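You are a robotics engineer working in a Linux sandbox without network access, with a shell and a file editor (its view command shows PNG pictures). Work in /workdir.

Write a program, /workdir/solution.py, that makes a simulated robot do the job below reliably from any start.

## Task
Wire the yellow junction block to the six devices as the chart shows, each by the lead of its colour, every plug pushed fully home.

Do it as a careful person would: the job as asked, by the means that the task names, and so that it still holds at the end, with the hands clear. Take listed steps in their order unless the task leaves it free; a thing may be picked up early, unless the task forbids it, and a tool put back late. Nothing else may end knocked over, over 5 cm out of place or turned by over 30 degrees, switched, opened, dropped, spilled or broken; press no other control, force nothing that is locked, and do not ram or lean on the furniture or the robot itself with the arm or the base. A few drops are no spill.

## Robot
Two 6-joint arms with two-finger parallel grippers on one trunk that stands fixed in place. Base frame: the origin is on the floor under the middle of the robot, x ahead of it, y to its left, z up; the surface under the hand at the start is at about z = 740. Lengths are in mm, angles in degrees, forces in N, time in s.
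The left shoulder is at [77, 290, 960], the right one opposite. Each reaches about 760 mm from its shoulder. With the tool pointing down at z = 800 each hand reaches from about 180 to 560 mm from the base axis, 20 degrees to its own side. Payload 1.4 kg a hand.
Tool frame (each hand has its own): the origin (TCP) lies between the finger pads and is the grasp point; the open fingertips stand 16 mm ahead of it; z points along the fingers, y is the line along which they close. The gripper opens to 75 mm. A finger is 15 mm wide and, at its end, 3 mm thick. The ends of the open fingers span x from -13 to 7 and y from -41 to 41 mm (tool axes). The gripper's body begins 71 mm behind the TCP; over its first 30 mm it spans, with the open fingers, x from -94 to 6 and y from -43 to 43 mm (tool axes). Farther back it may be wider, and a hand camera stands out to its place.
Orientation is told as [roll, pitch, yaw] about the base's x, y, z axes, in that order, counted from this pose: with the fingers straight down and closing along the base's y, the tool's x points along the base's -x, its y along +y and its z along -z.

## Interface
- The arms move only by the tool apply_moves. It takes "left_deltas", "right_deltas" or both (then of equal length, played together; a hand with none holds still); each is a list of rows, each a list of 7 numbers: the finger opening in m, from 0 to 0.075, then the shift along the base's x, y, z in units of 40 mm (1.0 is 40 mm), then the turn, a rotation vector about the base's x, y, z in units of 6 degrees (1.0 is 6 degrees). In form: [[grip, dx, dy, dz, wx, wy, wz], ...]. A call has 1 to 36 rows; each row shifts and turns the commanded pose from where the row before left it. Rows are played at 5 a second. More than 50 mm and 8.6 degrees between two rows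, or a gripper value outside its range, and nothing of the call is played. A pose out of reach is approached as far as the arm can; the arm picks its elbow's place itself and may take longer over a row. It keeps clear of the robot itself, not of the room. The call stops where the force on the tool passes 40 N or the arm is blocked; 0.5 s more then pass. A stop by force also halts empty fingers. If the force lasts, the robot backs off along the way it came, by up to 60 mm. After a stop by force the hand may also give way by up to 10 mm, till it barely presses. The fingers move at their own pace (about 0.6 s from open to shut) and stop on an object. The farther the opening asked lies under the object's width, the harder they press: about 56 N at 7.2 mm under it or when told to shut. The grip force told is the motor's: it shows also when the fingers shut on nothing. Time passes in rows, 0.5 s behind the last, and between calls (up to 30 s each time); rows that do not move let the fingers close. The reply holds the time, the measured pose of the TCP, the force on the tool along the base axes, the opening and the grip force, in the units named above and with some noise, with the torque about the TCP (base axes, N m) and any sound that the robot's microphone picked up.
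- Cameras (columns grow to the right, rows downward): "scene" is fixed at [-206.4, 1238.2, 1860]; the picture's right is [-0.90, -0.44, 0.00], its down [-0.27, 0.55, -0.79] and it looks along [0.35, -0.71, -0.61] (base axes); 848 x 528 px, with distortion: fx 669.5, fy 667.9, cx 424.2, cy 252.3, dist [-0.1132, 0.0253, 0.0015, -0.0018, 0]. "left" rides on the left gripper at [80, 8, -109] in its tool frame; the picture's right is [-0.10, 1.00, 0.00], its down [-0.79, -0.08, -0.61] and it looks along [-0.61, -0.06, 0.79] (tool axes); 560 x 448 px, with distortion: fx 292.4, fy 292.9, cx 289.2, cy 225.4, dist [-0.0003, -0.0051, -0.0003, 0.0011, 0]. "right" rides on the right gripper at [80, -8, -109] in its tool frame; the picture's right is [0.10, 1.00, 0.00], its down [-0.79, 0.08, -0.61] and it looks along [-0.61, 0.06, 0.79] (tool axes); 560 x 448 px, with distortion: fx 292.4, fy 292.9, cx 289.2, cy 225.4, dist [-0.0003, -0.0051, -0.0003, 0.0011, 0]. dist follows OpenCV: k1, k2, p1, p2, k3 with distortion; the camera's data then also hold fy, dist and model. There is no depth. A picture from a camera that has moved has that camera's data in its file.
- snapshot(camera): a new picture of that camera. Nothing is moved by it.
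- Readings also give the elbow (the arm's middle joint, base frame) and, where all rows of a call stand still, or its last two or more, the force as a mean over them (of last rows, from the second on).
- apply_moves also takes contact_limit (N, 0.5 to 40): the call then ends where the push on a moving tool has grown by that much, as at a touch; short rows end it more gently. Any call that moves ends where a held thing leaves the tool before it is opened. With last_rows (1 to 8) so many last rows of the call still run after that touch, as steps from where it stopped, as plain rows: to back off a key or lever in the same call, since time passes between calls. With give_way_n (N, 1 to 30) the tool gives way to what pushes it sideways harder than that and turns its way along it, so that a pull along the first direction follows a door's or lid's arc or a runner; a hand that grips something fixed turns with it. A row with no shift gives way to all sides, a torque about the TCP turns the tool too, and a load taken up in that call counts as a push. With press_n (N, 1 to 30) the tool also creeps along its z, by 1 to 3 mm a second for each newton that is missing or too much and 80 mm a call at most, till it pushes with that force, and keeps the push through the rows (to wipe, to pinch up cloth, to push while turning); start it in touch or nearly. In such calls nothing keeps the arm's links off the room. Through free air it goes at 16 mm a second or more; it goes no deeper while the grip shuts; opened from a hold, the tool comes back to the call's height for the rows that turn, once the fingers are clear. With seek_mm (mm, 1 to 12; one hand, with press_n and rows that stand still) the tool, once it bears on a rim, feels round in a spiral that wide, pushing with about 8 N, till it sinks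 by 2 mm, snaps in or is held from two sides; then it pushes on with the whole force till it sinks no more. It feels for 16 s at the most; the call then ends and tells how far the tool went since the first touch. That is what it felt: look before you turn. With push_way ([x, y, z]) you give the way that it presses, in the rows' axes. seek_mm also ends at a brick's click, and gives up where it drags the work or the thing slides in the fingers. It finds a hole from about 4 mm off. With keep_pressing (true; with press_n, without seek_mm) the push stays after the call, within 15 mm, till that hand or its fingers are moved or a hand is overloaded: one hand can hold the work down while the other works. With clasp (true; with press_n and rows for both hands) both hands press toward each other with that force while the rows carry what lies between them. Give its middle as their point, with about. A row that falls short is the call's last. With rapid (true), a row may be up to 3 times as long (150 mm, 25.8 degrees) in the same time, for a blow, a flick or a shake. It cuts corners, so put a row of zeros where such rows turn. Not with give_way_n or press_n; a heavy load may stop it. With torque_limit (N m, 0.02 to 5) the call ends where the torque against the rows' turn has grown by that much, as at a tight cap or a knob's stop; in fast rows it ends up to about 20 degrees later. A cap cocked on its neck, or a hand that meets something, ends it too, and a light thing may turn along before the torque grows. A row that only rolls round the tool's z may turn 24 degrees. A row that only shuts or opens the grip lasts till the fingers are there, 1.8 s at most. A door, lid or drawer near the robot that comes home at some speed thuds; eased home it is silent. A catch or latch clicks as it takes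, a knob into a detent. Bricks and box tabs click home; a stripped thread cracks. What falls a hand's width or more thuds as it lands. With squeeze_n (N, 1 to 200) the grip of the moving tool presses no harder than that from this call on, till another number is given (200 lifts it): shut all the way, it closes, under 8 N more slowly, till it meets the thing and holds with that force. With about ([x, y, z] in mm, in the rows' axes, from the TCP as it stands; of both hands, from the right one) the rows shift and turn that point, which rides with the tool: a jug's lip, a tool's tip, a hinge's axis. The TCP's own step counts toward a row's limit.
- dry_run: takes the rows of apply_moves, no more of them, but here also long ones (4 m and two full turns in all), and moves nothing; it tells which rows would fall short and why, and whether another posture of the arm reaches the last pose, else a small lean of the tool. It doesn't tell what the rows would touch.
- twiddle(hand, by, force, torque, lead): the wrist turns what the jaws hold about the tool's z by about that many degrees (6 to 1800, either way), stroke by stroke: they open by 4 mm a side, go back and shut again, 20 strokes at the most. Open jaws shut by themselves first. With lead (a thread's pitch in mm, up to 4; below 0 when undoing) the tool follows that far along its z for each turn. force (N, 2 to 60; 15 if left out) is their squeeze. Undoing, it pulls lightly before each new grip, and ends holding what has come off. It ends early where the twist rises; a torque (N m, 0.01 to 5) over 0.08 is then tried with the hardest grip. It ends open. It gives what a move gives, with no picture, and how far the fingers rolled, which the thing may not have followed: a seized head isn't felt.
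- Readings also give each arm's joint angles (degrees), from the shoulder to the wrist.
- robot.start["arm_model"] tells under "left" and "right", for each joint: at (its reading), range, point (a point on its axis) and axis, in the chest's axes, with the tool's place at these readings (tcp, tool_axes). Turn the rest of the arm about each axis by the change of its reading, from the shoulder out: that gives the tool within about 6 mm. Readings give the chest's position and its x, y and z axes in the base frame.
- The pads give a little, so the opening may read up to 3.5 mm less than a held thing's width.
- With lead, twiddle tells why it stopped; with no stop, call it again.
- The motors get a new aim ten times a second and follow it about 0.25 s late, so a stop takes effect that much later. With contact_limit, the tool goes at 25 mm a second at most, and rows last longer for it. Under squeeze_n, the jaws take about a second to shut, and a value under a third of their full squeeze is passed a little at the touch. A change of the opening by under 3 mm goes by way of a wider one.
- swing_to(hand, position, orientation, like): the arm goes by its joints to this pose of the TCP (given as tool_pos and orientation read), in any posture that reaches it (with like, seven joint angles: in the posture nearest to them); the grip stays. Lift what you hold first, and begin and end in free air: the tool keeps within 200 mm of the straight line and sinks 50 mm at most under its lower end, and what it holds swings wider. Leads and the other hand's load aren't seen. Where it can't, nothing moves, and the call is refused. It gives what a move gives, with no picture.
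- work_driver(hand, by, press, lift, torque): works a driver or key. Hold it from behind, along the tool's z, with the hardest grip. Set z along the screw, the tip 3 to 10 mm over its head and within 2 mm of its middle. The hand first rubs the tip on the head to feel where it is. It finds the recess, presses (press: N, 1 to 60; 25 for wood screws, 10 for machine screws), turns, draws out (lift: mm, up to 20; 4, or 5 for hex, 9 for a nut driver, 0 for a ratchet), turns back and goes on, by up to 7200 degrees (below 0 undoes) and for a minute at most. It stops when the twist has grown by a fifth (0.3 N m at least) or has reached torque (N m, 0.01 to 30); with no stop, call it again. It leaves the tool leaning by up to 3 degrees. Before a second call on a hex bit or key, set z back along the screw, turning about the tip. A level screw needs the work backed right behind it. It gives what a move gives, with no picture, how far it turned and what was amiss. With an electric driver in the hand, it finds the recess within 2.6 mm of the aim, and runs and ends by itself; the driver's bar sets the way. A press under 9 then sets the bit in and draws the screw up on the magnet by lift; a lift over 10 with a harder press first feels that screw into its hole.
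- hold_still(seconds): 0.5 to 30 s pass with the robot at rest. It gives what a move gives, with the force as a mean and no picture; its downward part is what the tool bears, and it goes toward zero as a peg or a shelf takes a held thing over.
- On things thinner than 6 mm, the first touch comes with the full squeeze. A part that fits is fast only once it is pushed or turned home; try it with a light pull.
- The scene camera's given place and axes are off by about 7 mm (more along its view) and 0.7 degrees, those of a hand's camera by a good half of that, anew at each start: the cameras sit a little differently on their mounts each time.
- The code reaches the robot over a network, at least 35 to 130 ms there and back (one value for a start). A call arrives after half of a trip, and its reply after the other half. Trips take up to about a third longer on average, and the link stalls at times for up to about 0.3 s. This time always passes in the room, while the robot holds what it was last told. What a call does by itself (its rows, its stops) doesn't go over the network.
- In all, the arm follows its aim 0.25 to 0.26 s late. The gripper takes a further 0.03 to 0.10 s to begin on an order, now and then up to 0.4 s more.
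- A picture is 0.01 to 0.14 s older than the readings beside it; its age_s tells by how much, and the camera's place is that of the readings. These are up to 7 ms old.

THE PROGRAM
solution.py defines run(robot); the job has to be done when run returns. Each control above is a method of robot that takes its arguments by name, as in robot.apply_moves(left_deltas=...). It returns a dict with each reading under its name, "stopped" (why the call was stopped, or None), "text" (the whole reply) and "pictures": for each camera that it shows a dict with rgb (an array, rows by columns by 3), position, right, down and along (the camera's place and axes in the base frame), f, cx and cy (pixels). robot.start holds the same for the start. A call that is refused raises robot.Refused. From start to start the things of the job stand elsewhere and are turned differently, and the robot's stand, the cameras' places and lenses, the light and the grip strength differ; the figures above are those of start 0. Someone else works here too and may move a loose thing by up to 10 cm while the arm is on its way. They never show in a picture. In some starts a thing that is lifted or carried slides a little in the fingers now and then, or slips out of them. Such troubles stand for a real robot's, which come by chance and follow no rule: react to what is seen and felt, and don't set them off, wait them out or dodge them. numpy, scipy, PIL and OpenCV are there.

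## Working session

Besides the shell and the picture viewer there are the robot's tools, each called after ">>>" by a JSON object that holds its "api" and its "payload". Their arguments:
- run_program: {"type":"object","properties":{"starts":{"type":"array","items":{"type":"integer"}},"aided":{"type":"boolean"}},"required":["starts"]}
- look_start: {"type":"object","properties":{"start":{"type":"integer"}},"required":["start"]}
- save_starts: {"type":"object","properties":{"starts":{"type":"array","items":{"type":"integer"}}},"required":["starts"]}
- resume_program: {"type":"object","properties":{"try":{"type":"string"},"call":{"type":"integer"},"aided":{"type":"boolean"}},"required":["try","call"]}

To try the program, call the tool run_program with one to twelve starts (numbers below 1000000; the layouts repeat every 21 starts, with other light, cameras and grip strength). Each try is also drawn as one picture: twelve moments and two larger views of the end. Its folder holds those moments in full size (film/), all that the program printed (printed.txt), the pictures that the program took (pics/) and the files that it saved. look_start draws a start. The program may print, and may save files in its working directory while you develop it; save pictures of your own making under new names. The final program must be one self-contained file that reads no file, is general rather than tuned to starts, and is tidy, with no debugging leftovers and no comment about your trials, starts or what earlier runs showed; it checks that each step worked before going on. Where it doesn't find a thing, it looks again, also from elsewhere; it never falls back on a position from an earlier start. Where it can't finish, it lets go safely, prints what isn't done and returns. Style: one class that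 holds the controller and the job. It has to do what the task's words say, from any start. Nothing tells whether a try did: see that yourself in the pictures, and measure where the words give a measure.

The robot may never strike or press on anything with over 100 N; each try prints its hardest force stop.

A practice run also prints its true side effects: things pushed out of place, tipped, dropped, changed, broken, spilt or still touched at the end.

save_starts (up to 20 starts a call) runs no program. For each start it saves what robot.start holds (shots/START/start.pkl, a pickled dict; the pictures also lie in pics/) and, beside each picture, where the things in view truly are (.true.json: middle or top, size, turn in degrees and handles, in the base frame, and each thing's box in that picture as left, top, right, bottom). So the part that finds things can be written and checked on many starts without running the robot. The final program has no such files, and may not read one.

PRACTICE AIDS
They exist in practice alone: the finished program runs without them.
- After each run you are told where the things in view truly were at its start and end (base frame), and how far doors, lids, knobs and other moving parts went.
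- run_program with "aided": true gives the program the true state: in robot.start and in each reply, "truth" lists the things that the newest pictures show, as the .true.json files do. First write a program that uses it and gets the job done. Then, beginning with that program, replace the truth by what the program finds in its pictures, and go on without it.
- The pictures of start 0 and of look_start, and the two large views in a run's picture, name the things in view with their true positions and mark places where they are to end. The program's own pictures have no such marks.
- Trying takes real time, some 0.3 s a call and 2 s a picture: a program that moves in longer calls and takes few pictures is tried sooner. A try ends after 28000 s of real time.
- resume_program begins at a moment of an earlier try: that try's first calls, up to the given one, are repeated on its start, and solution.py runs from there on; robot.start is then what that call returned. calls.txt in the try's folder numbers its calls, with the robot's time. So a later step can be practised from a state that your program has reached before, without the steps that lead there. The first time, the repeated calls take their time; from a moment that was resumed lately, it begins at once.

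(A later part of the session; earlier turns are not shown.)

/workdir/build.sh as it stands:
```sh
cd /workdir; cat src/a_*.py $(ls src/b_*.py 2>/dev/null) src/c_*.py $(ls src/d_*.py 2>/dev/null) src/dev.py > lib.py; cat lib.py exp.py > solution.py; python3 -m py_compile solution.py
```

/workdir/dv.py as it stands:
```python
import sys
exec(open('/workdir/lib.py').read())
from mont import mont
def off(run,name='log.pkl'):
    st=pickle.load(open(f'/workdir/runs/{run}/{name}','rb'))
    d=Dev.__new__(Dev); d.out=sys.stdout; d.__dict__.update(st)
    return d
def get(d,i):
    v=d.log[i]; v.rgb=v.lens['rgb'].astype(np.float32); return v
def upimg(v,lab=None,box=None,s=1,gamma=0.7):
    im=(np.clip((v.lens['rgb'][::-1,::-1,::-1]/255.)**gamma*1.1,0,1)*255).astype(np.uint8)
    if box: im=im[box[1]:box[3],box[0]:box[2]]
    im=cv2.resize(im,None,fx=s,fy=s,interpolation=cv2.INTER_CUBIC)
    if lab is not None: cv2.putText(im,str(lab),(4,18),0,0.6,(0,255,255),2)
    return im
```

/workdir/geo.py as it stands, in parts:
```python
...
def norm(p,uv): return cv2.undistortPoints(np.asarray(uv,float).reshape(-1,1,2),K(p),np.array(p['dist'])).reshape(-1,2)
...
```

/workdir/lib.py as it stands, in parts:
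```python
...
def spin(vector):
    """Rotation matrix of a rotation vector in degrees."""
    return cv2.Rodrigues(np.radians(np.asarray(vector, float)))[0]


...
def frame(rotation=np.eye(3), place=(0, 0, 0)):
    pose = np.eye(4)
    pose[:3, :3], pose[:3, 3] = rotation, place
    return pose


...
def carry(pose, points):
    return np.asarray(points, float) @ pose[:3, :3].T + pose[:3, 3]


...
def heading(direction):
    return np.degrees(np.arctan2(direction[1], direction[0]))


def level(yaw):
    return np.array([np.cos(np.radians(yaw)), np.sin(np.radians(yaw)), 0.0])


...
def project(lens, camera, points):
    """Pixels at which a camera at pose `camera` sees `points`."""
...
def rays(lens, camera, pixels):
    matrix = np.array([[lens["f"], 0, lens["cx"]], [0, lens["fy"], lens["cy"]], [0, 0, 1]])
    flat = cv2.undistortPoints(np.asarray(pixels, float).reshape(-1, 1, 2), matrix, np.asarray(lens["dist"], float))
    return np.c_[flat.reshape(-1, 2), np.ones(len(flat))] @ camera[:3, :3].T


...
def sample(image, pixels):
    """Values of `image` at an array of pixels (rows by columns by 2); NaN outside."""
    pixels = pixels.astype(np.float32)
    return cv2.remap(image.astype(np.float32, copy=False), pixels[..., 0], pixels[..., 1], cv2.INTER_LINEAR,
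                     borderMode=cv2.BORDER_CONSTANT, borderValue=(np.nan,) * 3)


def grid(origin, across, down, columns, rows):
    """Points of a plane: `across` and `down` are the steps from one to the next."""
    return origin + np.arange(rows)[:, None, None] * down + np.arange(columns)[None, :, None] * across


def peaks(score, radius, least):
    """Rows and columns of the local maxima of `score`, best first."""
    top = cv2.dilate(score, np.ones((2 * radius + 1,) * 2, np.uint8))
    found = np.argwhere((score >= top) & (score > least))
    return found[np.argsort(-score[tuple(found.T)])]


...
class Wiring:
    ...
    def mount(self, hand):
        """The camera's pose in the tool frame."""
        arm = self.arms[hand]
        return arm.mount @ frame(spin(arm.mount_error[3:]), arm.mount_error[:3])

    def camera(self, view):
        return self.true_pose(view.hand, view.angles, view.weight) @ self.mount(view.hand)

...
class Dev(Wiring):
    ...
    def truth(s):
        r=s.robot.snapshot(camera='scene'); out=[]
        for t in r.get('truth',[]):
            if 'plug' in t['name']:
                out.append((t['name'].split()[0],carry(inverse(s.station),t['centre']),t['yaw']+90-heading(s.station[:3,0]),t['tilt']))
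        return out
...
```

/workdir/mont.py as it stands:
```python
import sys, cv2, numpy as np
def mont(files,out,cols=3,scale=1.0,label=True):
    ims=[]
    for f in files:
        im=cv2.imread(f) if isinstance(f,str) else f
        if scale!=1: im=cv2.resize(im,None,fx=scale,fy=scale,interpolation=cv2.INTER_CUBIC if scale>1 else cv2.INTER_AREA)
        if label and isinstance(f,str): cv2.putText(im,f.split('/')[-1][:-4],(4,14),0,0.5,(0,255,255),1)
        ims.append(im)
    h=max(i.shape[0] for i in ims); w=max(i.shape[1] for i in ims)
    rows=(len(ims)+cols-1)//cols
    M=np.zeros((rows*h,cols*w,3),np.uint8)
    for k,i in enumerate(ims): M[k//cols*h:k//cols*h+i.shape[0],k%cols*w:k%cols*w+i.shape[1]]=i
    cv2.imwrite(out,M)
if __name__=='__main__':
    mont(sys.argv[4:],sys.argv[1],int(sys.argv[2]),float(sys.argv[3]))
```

View /workdir/tmp/a.png

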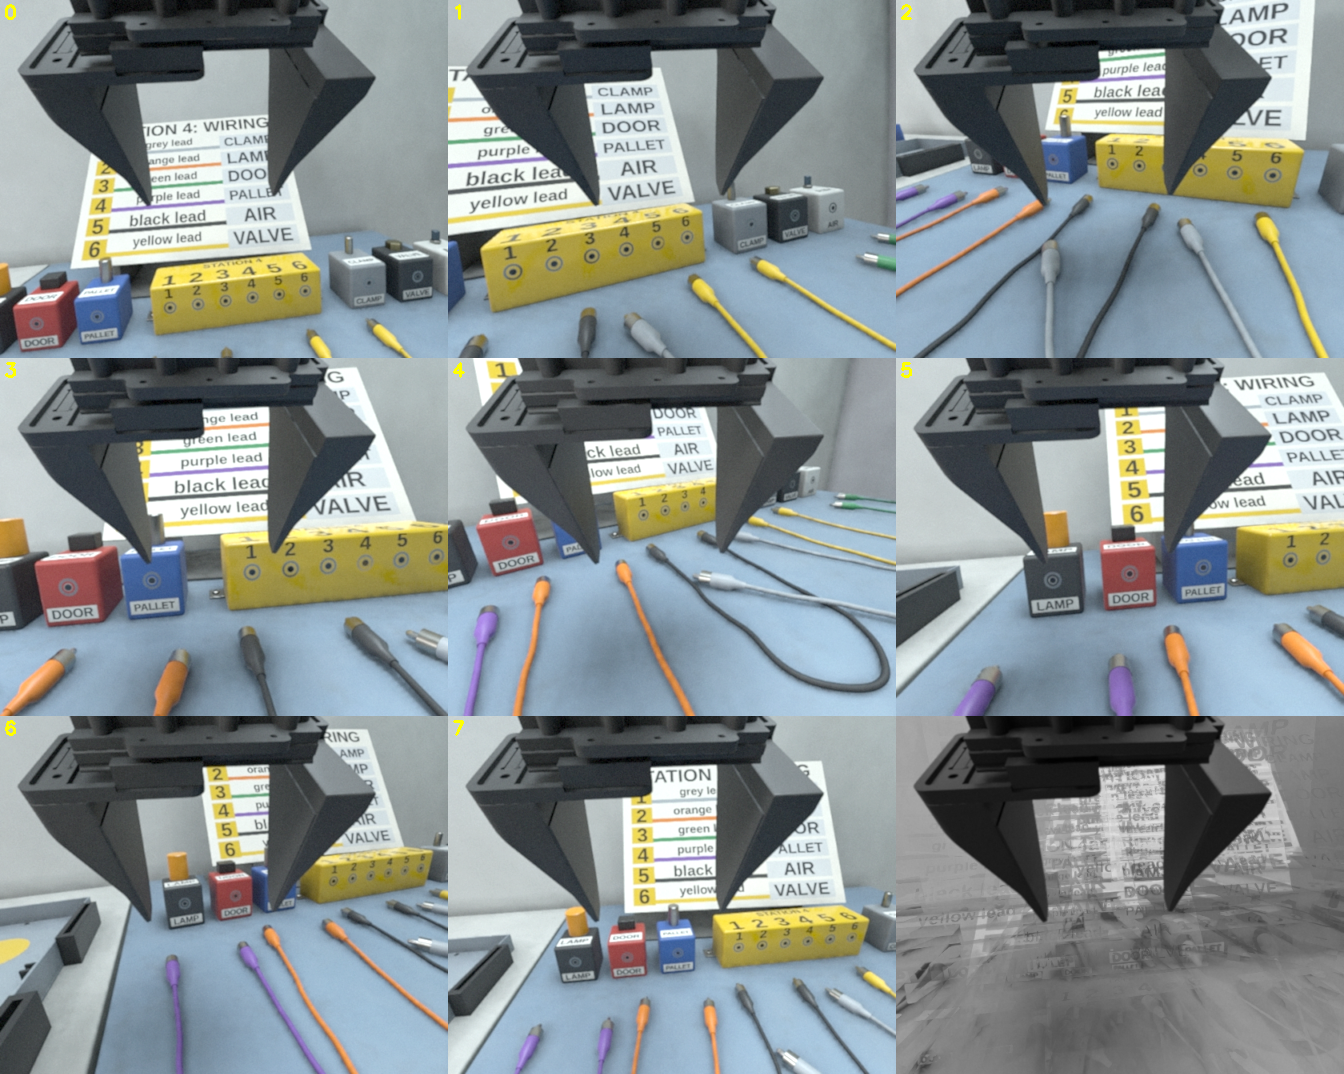

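```bash
cd /workdir && cat > t6.py <<'E'
from dv import *
d=off('010_start7')
idx=[i for i,v in enumerate(d.log) if v.tag]
print([(i,d.log[i].tag) for i in idx])
mont([upimg(get(d,i),f'{i} {d.log[i].tag}',None,0.8) for i in idx[:16]],'tmp/a.png',4)
E
python3 t6.py
```

```text
[(16, 'survey'), (17, 'survey'), (18, 'chart'), (19, 'chart'), (20, 'survey'), (21, 'hover black'), (22, 'hover orange'), (23, 'hover black'), (24, 'hover orange'), (25, 'hover purple'), (26, 'hover purple'), (27, 'survey'), (28, 'survey'), (29, 'chart'), (30, 'chart'), (31, 'survey'), (32, 'hover grey'), (33, 'hover grey'), (34, 'hover green'), (35, 'hover green')]
```

View /workdir/tmp/a.png

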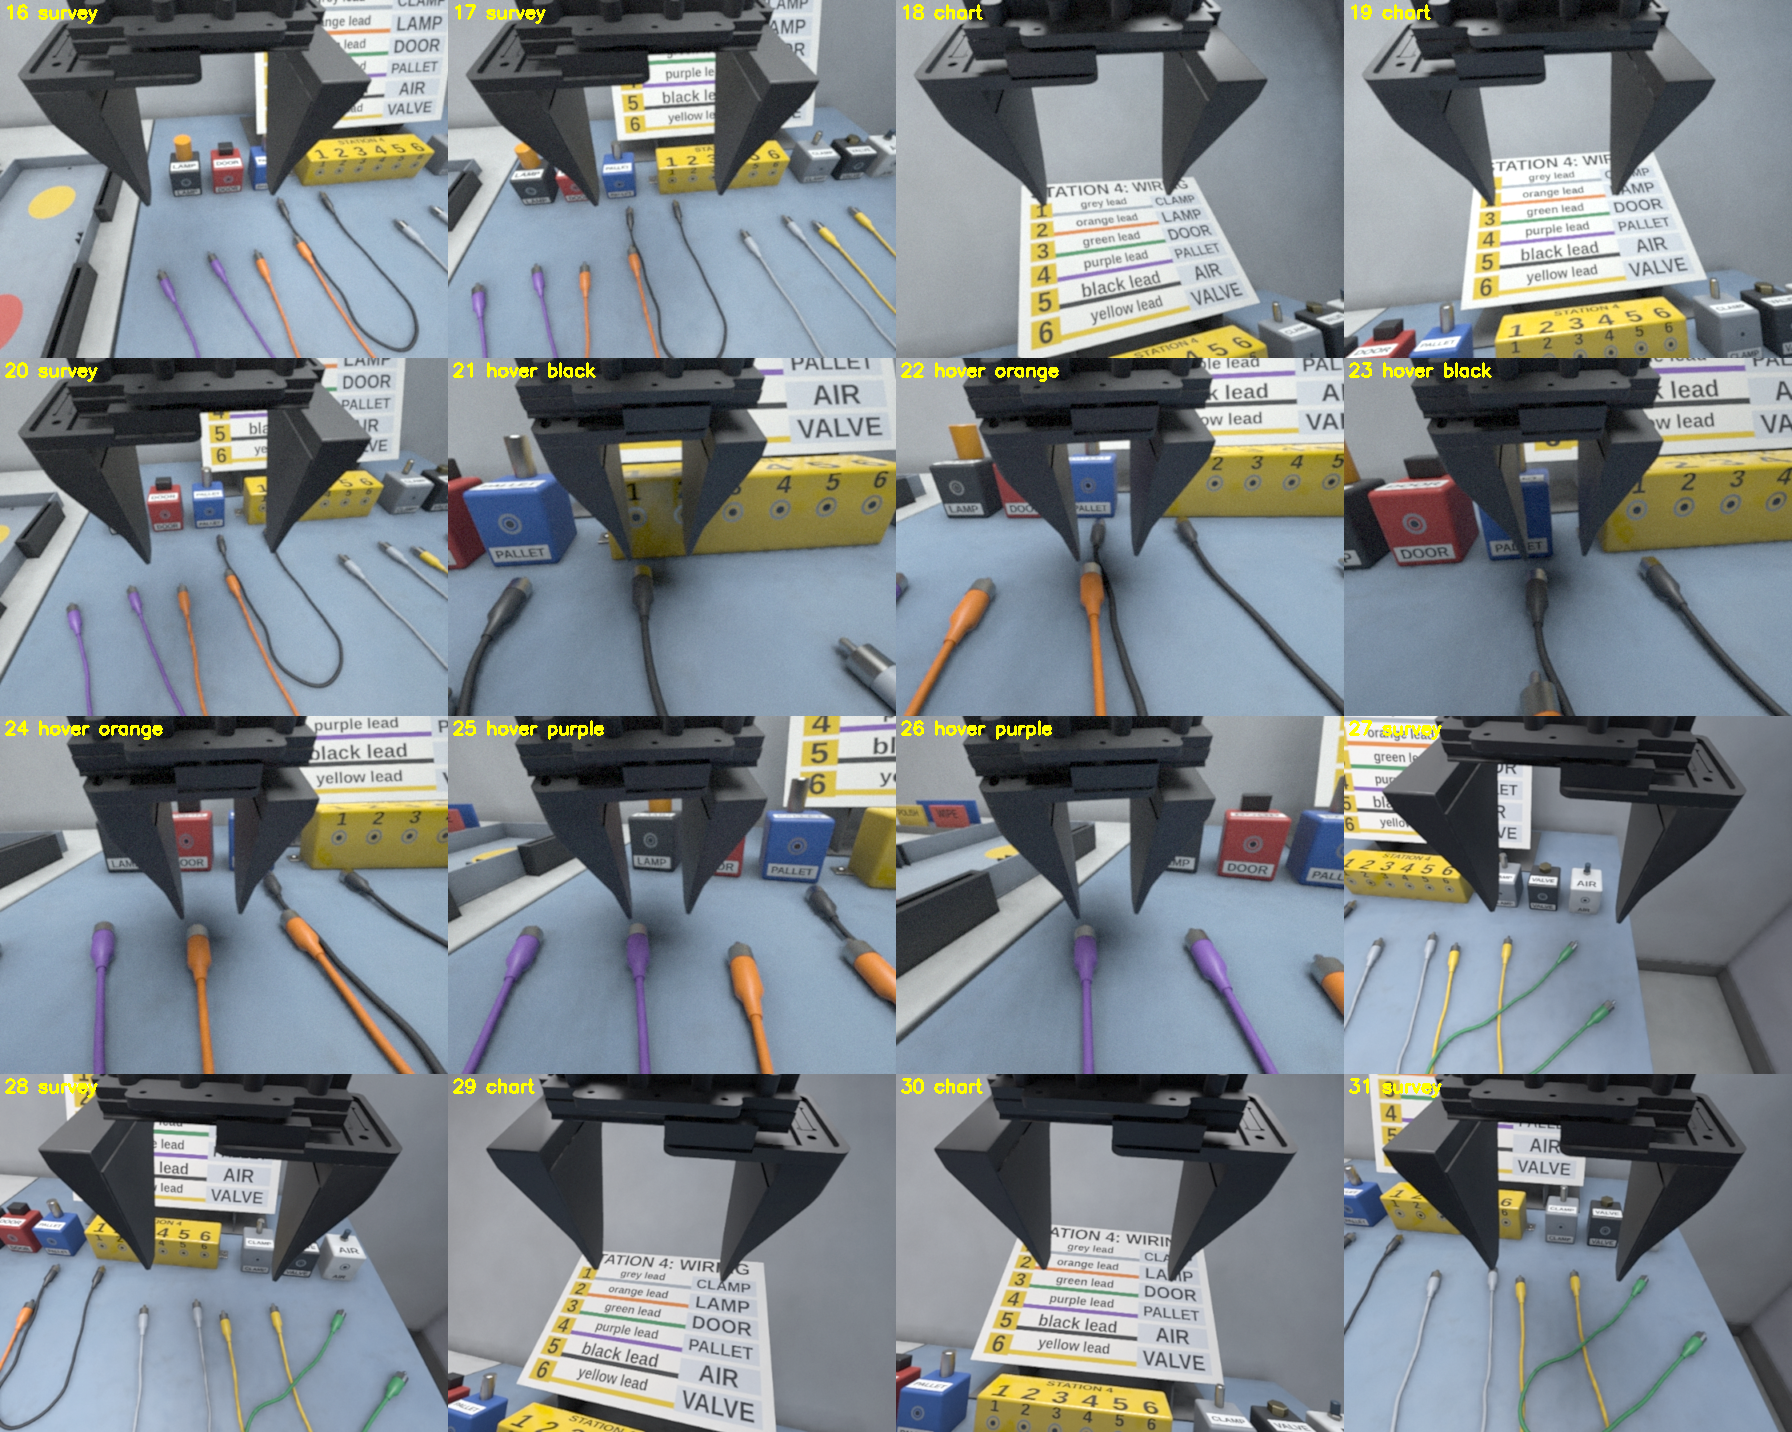

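```bash
cd /workdir && cat > t6.py <<'E'
from dv import *
ims=[]
for run in ('010_start7','010_start12','010_start2','010_start16'):
    d=off(run)
    sv=[i for i,v in enumerate(d.log) if v.tag=='survey']
    row=[]
    for i in (sv[0],sv[1],sv[4],sv[3]):
        v=get(d,i); cam=d.camera(v); y0=cam[1,3]
        pts=grid(np.array([10,y0+240,7.]),-Y,-X,480,330)
        im=np.nan_to_num(sample(v.rgb,project(v.lens,cam,pts)))
        im=np.ascontiguousarray((np.clip((im/255)**.8*1.1,0,1)*255).astype(np.uint8)[...,::-1])
        for n,c,yaw,_ in d.tr:
            cv2.circle(im,(int(y0+240-c[1]),int(10-c[0])),2,(0,0,255),-1)
        ims.append(im)
mont(ims,'tmp/a.png',4)
E
python3 t6.py
```

```text
(no output)
```

View /workdir/tmp/a.png

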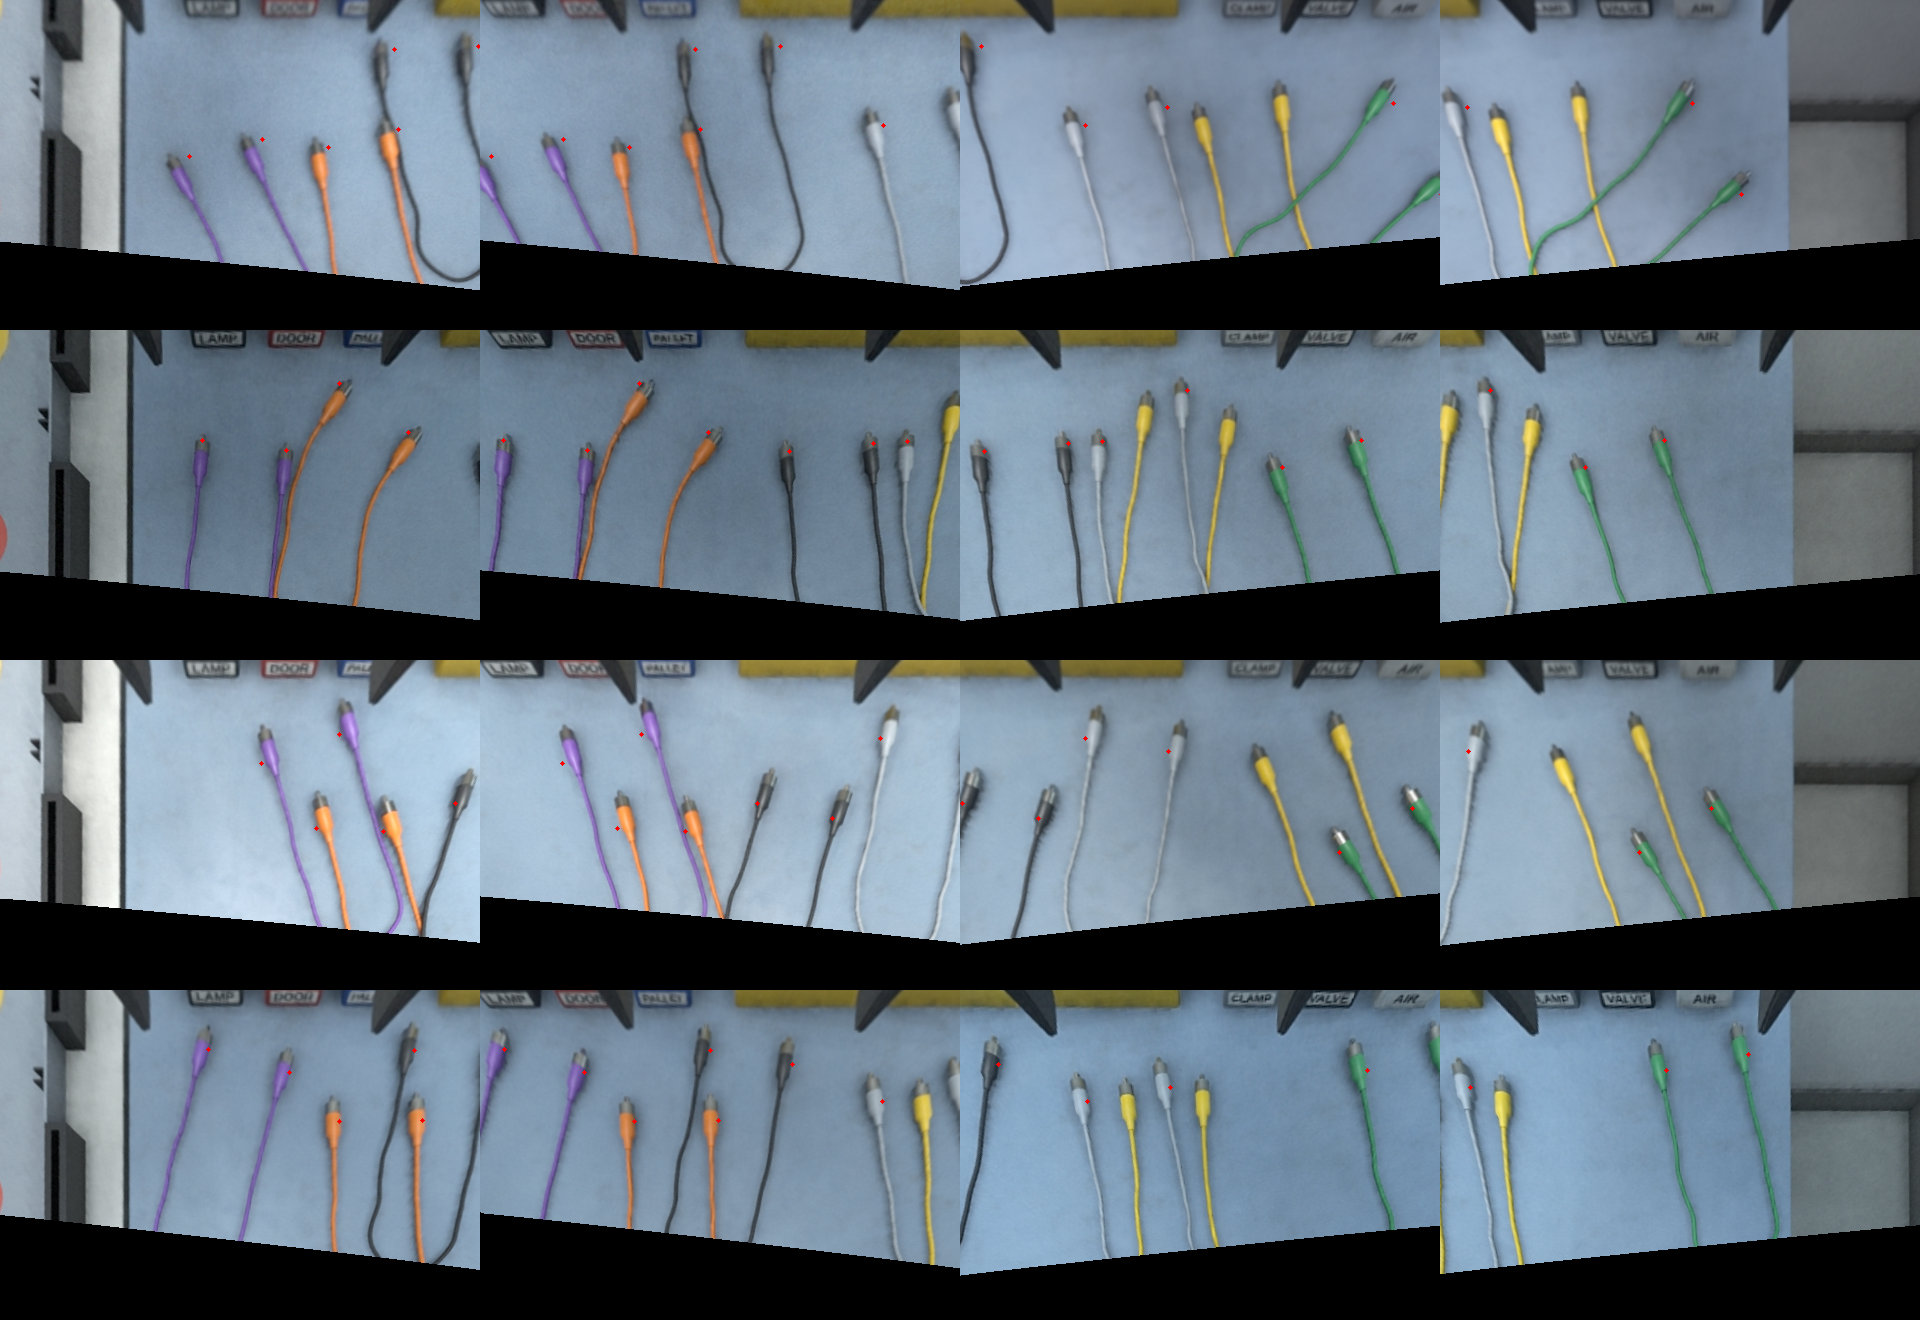

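```bash
cd /workdir && cat > t6.py <<'E'
from dv import *
# align truth to pictures by the non-bench mask, then gather colours
S={}
for run in ('010_start7','010_start12','010_start2','010_start16','010_start3'):
    d=off(run)
    for i,v in enumerate(d.log):
        if v.tag!='survey': continue
        v=get(d,i); cam=d.camera(v); y0=cam[1,3]; o=np.array([-15,y0+200,7.])
        im=sample(v.rgb,project(v.lens,cam,grid(o,-Y,-X,400,230)))
        L=np.log(np.nan_to_num(im,nan=100)+3)
        B=cv2.resize(cv2.medianBlur(cv2.resize(np.nan_to_num(im,nan=100),None,fx=.25,fy=.25,interpolation=cv2.INTER_AREA).astype(np.uint8),15),(400,230)).astype(np.float32)
        R=L-np.log(B+3); F=np.stack([R.mean(2),R[...,0]-R[...,1],R[...,2]-R[...,1]],-1)
        M=cv2.GaussianBlur(np.minimum(np.linalg.norm(F,axis=2),.3),(0,0),2)
        def px(p): return np.stack([o[1]-p[...,1],o[0]-p[...,0]],-1)
        tr=[t for t in d.tr if abs(t[1][1]-y0)<160 and t[1][0]>-190]
        if len(tr)<2: continue
        best=max(((np.nansum([sample(M,px(c+np.array([dx,dy,0])+level(yaw)*np.arange(-12,18,3)[:,None,None]+level(yaw+90)*np.array([-4,0,4])[None,:,None])).sum() for n,c,yaw,_ in tr]),dx,dy) for dx in range(-12,13,2) for dy in range(-16,17,2)))
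        for n,c,yaw,_ in tr:
            c=c+np.array([best[1],best[2],0])
            for nm,s in ((n,np.arange(-8,0,2)),('collar',np.arange(11,15,2))):
                S.setdefault(nm,[]).append(np.median(sample(F,px(c+level(yaw)*s[:,None,None]+level(yaw+90)*np.array([-2,0,2])[None,:,None])).reshape(-1,3),0))
        yl=(F[...,2]<-.7)&(F[...,1]<.5)&(F[...,1]>.15)&(F[...,0]>-.2)
        yl=cv2.erode(yl.astype(np.uint8),np.ones((6,6)))>0
        if yl.sum()>10: S.setdefault('yellow',[]).append(np.median(F[yl],0))
        S.setdefault('benchabs',[]).append(np.median(B.reshape(-1,3),0))
for n,a in S.items():
    a=np.array(a); print(n,len(a),np.nanpercentile(a,[3,50,97],axis=0).T.round(2).tolist())
E
python3 t6.py
```

```text
orange 28 [[-0.38, -0.03, 0.04], [0.61, 0.69, 0.76], [-0.93, -0.72, -0.64]]
collar 105 [[-0.77, -0.28, -0.0], [-0.53, 0.14, 0.74], [-0.88, -0.19, 0.42]]
purple 24 [[-0.71, -0.04, 0.08], [0.15, 0.42, 0.48], [0.1, 0.43, 0.51]]
black 20 [[-0.73, -0.52, -0.36], [0.07, 0.12, 0.15], [-0.13, -0.11, -0.03]]
benchabs 29 [[71.52, 91.0, 129.44], [88.0, 110.0, 152.44], [104.36, 132.0, 173.28]]
green 19 [[-0.91, -0.17, -0.1], [-0.66, -0.45, -0.22], [-0.56, -0.49, -0.24]]
yellow 15 [[0.06, 0.11, 0.14], [0.3, 0.32, 0.33], [-1.29, -1.14, -1.06]]
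grey 14 [[-0.42, 0.26, 0.35], [0.03, 0.08, 0.1], [-0.09, -0.08, -0.02]]
```

```bash
cd /workdir && cat > src/b_plug.py <<'E'


# ---------------------------------------------------------------- plugs in pictures

# A plug's frame lies in the front face of its collar, x along the pin.
# Its parts: from, to (along x) and radius.
METAL_PARTS = np.array([(0, 8.5, 2.5), (-11.3, 0, 7.2)])
COLOURED_PARTS = np.array([(-30.2, -11.3, 6.9), (-32, -30, 6.0), (-34, -32, 4.8), (-39, -34, 3.9),
                           (-44.5, -39, 3.3), (-58, -44.5, 2.25)])
PLUG_RADIUS = 7.2
PIN = 9.0
# Each colour against the bench's: brightness, red less green, blue less green (logarithms).
TINTS = {"grey": (0.26, 0.16, -0.16), "black": (-0.52, 0.24, -0.22), "orange": (-0.03, 1.38, -1.44),
         "yellow": (0.11, 0.64, -2.28), "green": (-0.17, -0.9, -0.98), "purple": (-0.04, 0.84, 0.86)}
METAL_TINT = (-0.28, 0.28, -0.38)
BENCH_CORNERS = np.array([(-330, -425), (-3, 490)])


def tint_of(rgb):
    return np.log(rgb + 3) @ np.float32([[1 / 3, 2, 0], [1 / 3, -2, -2], [1 / 3, 0, 2]])


def finger_corners(opening, side):
    """Corners of a finger in the tool frame."""
    corners = np.array([(7, 0, 16.5), (-3, 0, 16.5), (7, 3.5, 16.5), (-3, 3.5, 16.5), (7, 8, 0), (-17, 8, 0),
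                        (7, 0, -55), (-65, 0, -55), (7, 38, -55), (-65, 38, -55)])
    return (corners + opening / 2 * Y) * (1, side, 1)


def hand_mask(lens, mount, opening):
    """True where a hand's picture shows the hand itself."""
    mask = np.zeros(lens["rgb"].shape[:2], np.uint8)
    for side in (1, -1):
        outline = cv2.convexHull(project(lens, mount, finger_corners(opening, side)).astype(np.float32))
        cv2.fillConvexPoly(mask, np.round(outline * 8).astype(np.int32), 1, shift=3)
    mask[int(project(lens, mount, (-65, 0, -55))[1]):] = 1
    return mask > 0


class Sight:
    """A picture of the bench, sorted by how much each pixel shows of each lead's colour."""

    def __init__(self, lens, camera, hidden):
        self.lens, self.camera = lens, camera
        height, width = hidden.shape
        ray = rays(lens, camera, np.mgrid[:height, :width][::-1].reshape(2, -1).T).reshape(height, width, 3)
        self.rays = (ray / np.linalg.norm(ray, axis=2, keepdims=True)).astype(np.float32)
        self.hidden = hidden
        ground = camera[:2, 3] - ray[..., :2] * (camera[2, 3] / np.minimum(ray[..., 2:], -1e-3))
        self.on_bench = ~hidden & ((ground > BENCH_CORNERS[0]) & (ground < BENCH_CORNERS[1])).all(2)
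        tint = tint_of(cv2.GaussianBlur(lens["rgb"].astype(np.float32), (0, 0), 0.7))
        self.tint = tint - self.bench_tint(tint)
        names, tints = [*TINTS, "metal"], np.float32([*TINTS.values(), METAL_TINT])
        length = np.linalg.norm(tints, axis=1)
        along = self.tint @ (tints.T / length)
        share = np.clip(0.5 + 1.6 * (along / length - 0.5), 0, 1)
        self.solid = share.max(2)
        kind = along.argmax(2)
        kind[kind == names.index("metal")] = names.index("black")
        self.shares = {name: share[..., k] * (kind == k) for k, name in enumerate(TINTS)}

    def bench_tint(self, tint):
        """The bench's own tint at each pixel, soft shadows included."""
        small, weight = tint[::4, ::4], self.on_bench[::4, ::4].astype(np.float32)
        bench = np.median(small[weight > 0] if weight.any() else small.reshape(-1, 3), axis=0)
        for spread, reach in ((0.2, 24), (0.12, 10), (0.1, 4)):
            alike = weight * np.exp(-(((small - bench) * (0.4, 1, 1)) ** 2).sum(2) / spread ** 2).astype(np.float32)
            bench = ((cv2.GaussianBlur(small * alike[..., None], (0, 0), reach) + 0.01 * bench)
                     / (cv2.GaussianBlur(alike, (0, 0), reach)[..., None] + 0.01))
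        return cv2.resize(bench.astype(np.float32), tint.shape[1::-1])

    def at(self, image, points):
        return sample(image, project(self.lens, self.camera, points))

    def cover(self, ray, plug):
        """How much of each ray the plug's coloured parts and its metal would take up."""
        axis, origin = plug[:3, 0].astype(np.float32), (plug[:3, 3] - self.camera[:3, 3]).astype(np.float32)
        cos = ray @ axis
        sin2 = np.maximum(1 - cos * cos, 1e-3)
        aside2 = (ray @ np.cross(axis, origin)) ** 2 / sin2
        along = (cos * (ray @ origin) - axis @ origin) / sin2
        stretch = sin2 / np.maximum(cos * cos, 0.04)
        blur = 2.5 * np.linalg.norm(origin) / self.lens["f"]
        covers = []
        for parts in (COLOURED_PARTS, METAL_PARTS):
            first, last, radius = parts.T.astype(np.float32)[..., None]
            inside = (radius - np.sqrt(aside2 + (along - np.clip(along, first, last)) ** 2 * stretch)).max(0)
            covers.append(np.clip(0.5 + inside / blur, 0, 1))
        coloured, metal = covers
        return (coloured, metal * (1 - coloured)) if axis @ origin > 0 else (coloured * (1 - metal), metal)

    def window(self, plug, colour, reach):
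        """Rays, colour shares, solidity and weights of the pixels within `reach` of a plug's axis."""
        ends = carry(plug, np.outer((-48, 4), X))
        scale = self.lens["f"] / np.linalg.norm(ends.mean(0) - self.camera[:3, 3])
        mask = np.zeros(self.hidden.shape, np.uint8)
        cv2.line(mask, *project(self.lens, self.camera, ends).round().astype(int).tolist(), 1, int(2 * reach * scale) + 1)
        stride = max(1, int(scale * 0.9 + 0.5))
        where = tuple(stride * k for k in np.nonzero((mask & ~self.hidden)[::stride, ::stride]))
        others = [share[where] for name, share in self.shares.items() if name not in (colour, "black", "grey")]
        return self.rays[where], self.shares[colour][where], self.solid[where], 1 - np.max(others, 0, initial=0)

    def misfit(self, window, plug, colour):
        ray, own, solid, weight = window
        coloured, metal = self.cover(ray, plug)
        spare = metal if colour in ("black", "grey", "yellow") else 0.0
        return np.r_[(own - coloured) * (1 - spare * (own > coloured)) * weight, 0.7 * (solid - coloured - metal) * weight]

    def match(self, plug, colour):
        """From 0 to 1: how well the picture shows a plug of that colour at that pose."""
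        ray, own, solid, weight = self.window(plug, colour, 11)
        coloured, metal = self.cover(ray, plug)
        if coloured.sum() < 20 or metal.sum() < 3:
            return 0.0
        own = own * (1 - metal)
        shape = (own * coloured).sum() / np.sqrt((own * own).sum() * (weight * coloured ** 2).sum() + 1e-3)
        return float(shape * min(1.0, 0.5 + (solid * metal).sum() / metal.sum()))

    def fit(self, pose_of, colour, spread):
        """The plug's pose among `pose_of(values)` that the picture shows; `spread` is the values' usual size."""
        values = np.zeros(len(spread))
        for _ in range(2):
            window = self.window(pose_of(values), colour, 12)
            values = least_squares(lambda v: np.r_[self.misfit(window, pose_of(v), colour), v / spread], values,
                                   jac=lambda v: self.slopes(window, pose_of, colour, v, spread), method="lm", ftol=1e-3).x
        return pose_of(values)

    def slopes(self, window, pose_of, colour, values, spread):
        steps = 0.5 * np.eye(len(values))
        return np.r_[np.transpose([self.misfit(window, pose_of(values + step), colour)
                                   - self.misfit(window, pose_of(values - step), colour) for step in steps]),
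                     np.diag(1 / np.array(spread, float))]

    def fit_lying(self, plug, colour):
        middle = carry(plug, -20 * X)
        yaw = heading(plug[:3, 0])
        return self.fit(lambda v: lying(middle + (v[0], v[1], 0), yaw + 2 * v[2]), colour, (10, 10, 10))

    def plugs(self, around, reach, colours):
        """The plugs that lie on the bench within `reach` of `around`, best match first."""
        corner = np.array([min(around[0] + reach, -8), around[1] + reach, PLUG_RADIUS])
        points = grid(corner, -Y, -X, 2 * reach, int(corner[0] - max(around[0] - reach, BENCH_CORNERS[0, 0])))
        disc = cv2.getStructuringElement(cv2.MORPH_ELLIPSE, (11, 11)).astype(np.float32)
        found = []
        for colour in colours:
            share = np.nan_to_num(self.at(self.shares[colour] * self.on_bench, points))
            score = cv2.GaussianBlur(cv2.filter2D(share, -1, disc / disc.sum()), (0, 0), 2)
            for row, column in peaks(score, 9, 0.45)[:6]:
                middle = points[row, column]
                window = self.window(lying(middle, 0) @ frame(place=2 * X), colour, 36)
                guesses = [lying(middle + shift * level(yaw), yaw) for yaw in range(0, 360, 15) for shift in (-5, 0, 5)]
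                plug = self.fit_lying(min(guesses, key=lambda g: (self.misfit(window, g, colour) ** 2).sum()), colour)
                found.append(SimpleNamespace(colour=colour, pose=plug, match=self.match(plug, colour)))
        return distinct(found)


def lying(middle, yaw):
    """Pose of a plug that lies on the bench with the middle of its coloured body at `middle`."""
    return frame(spin(yaw * Z), np.r_[middle[:2], PLUG_RADIUS] + 20 * level(yaw))


def middle_of(plug):
    return carry(plug, -20 * X)


def distinct(plugs):
    """Of plugs that would lie in one place, keeps the best match."""
    kept = []
    for plug in sorted(plugs, key=lambda plug: -plug.match):
        if plug.match > 0.5 and all(np.linalg.norm(middle_of(plug.pose) - middle_of(other.pose)) > 12 for other in kept):
            kept.append(plug)
    return kept
E
sh build.sh
cat >> dv.py <<'E'
def sight(d,v):
    return Sight(v.lens,d.camera(v),hand_mask(v.lens,d.mount(v.hand),v.opening))
def draw(S,plugs,s=1.0,box=None,lab=None,gamma=.7):
    im=(np.clip((S.lens['rgb'][...,::-1]/255.)**gamma*1.1,0,1)*255).astype(np.uint8)
    H,W=im.shape[:2]
    im=cv2.resize(im,None,fx=s,fy=s,interpolation=cv2.INTER_CUBIC); txt=[]
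    def cont(m,c):
        m=cv2.resize(m.astype(np.float32),None,fx=s,fy=s)>.5
        cv2.drawContours(im,cv2.findContours(m.astype(np.uint8),cv2.RETR_LIST,cv2.CHAIN_APPROX_NONE)[0],-1,c,1)
    cont(S.hidden,(255,255,0))
    for p in plugs:
        pose=getattr(p,'pose',p)
        c,m=S.cover(S.rays.reshape(-1,3),pose)
        cont(m.reshape(H,W),(255,255,255)); cont(c.reshape(H,W),(0,0,255))
        if hasattr(p,'match'): txt.append((f'{p.colour[:3]}{p.match:.2f}',project(S.lens,S.camera,pose[:3,3])))
    im=np.ascontiguousarray(im[::-1,::-1])
    for t,q in txt: cv2.putText(im,t,(int((W-q[0])*s)-20,int((H-q[1])*s)-12),0,.4,(0,255,255),1)
    if box: im=np.ascontiguousarray(im[int(box[1]*s):int(box[3]*s),int(box[0]*s):int(box[2]*s)])
    if lab is not None: cv2.putText(im,str(lab),(4,18),0,0.5,(0,255,255),1)
    return im
E
cat > t6.py <<'E'
from dv import *
ims=[]
for run in ('010_start7','010_start12','010_start2'):
    d=off(run)
    sv=[i for i,v in enumerate(d.log) if v.tag=='survey']
    for i in (sv[0],sv[1],sv[4]):
        v=get(d,i); t=time.time(); S=sight(d,v); t1=time.time()
        P=S.plugs(np.array([-150,S.camera[1,3]]),260,TINTS); print(round(t1-t,2),round(time.time()-t1,2),len(P))
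        ims.append(draw(S,P,1.15,(0,100,560,448)))
mont(ims,'tmp/a.png',3)
E
python3 t6.py
```

```text
0.1 0.6 13
0.08 0.88 13
0.07 0.57 10
0.08 0.76 17
0.07 0.96 19
0.07 0.73 12
0.07 0.77 15
0.07 0.71 11
0.07 0.78 16
```

View /workdir/tmp/a.png

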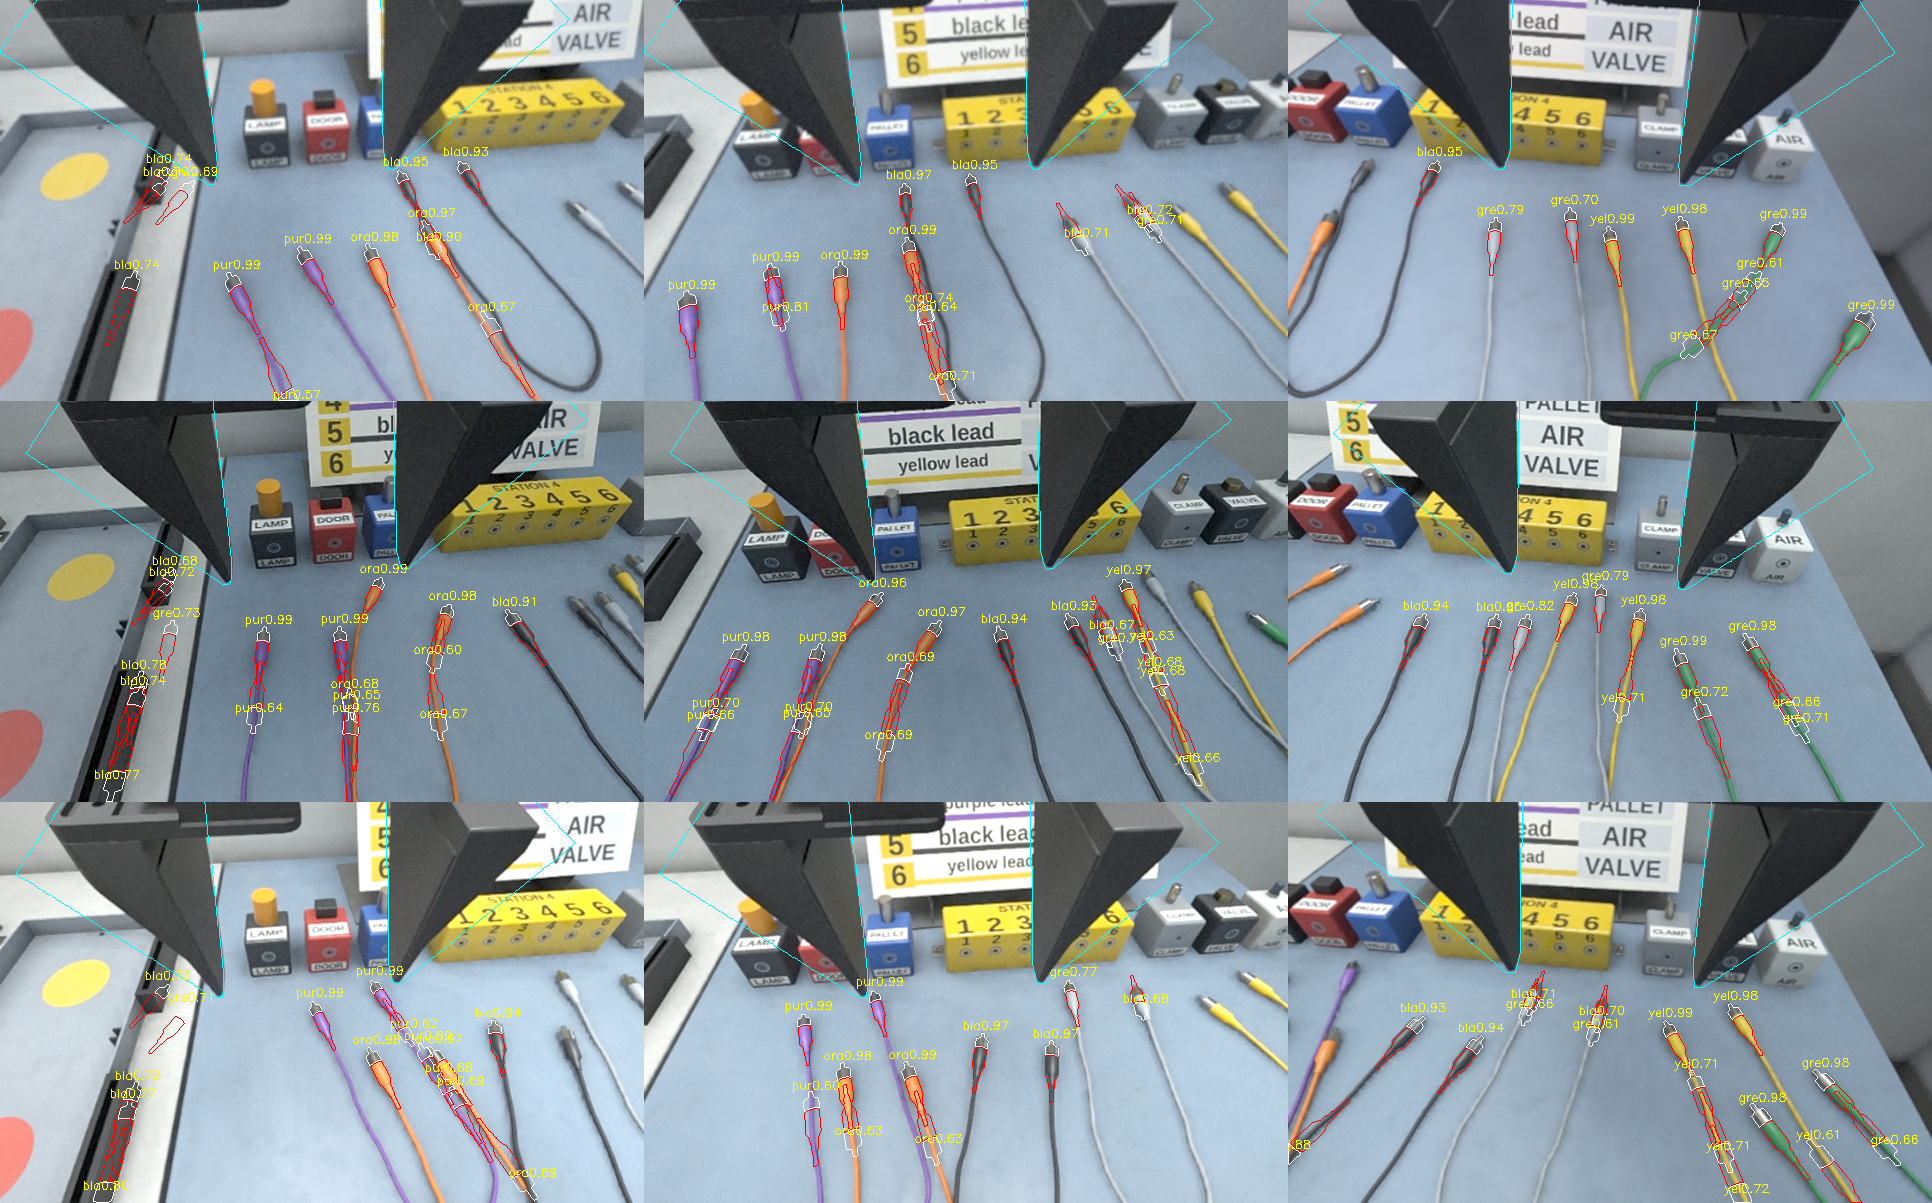

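```bash
cd /workdir && cat > t6.py <<'E'
from dv import *
ims=[]
for run in ('010_start7','010_start12','010_start2','010_start16','010_start3'):
    d=off(run)
    c=[t for t in d.tr if t[0]=='grey'][1][1]
    sv=[i for i,v in enumerate(d.log) if v.tag=='survey']; hv=[i for i,v in enumerate(d.log) if v.tag=='hover grey']
    for i in (sv[4],hv[-1]):
        v=get(d,i); S=sight(d,v)
        cc=c if v.truth is None else v.truth[0]
        pts=grid(cc+np.array([45,40,0]),-Y/2.5,-X/2.5,200,250)
        im=np.nan_to_num(S.at(v.rgb,pts)); T=np.nan_to_num(S.at(S.tint,pts))
        ch=(T[...,1]-T[...,2])/2
        g=lambda a: cv2.cvtColor(np.clip(128+a,0,255).astype(np.uint8),cv2.COLOR_GRAY2BGR)
        ims+= [(np.clip((im/255)**.8*1.2,0,1)*255).astype(np.uint8)[...,::-1],g(T[...,0]*250),g(ch*500),g((T[...,1]+T[...,2])/2*500)]
mont(ims,'tmp/a.png',8)
E
python3 t6.py
```

```text
(no output)
```

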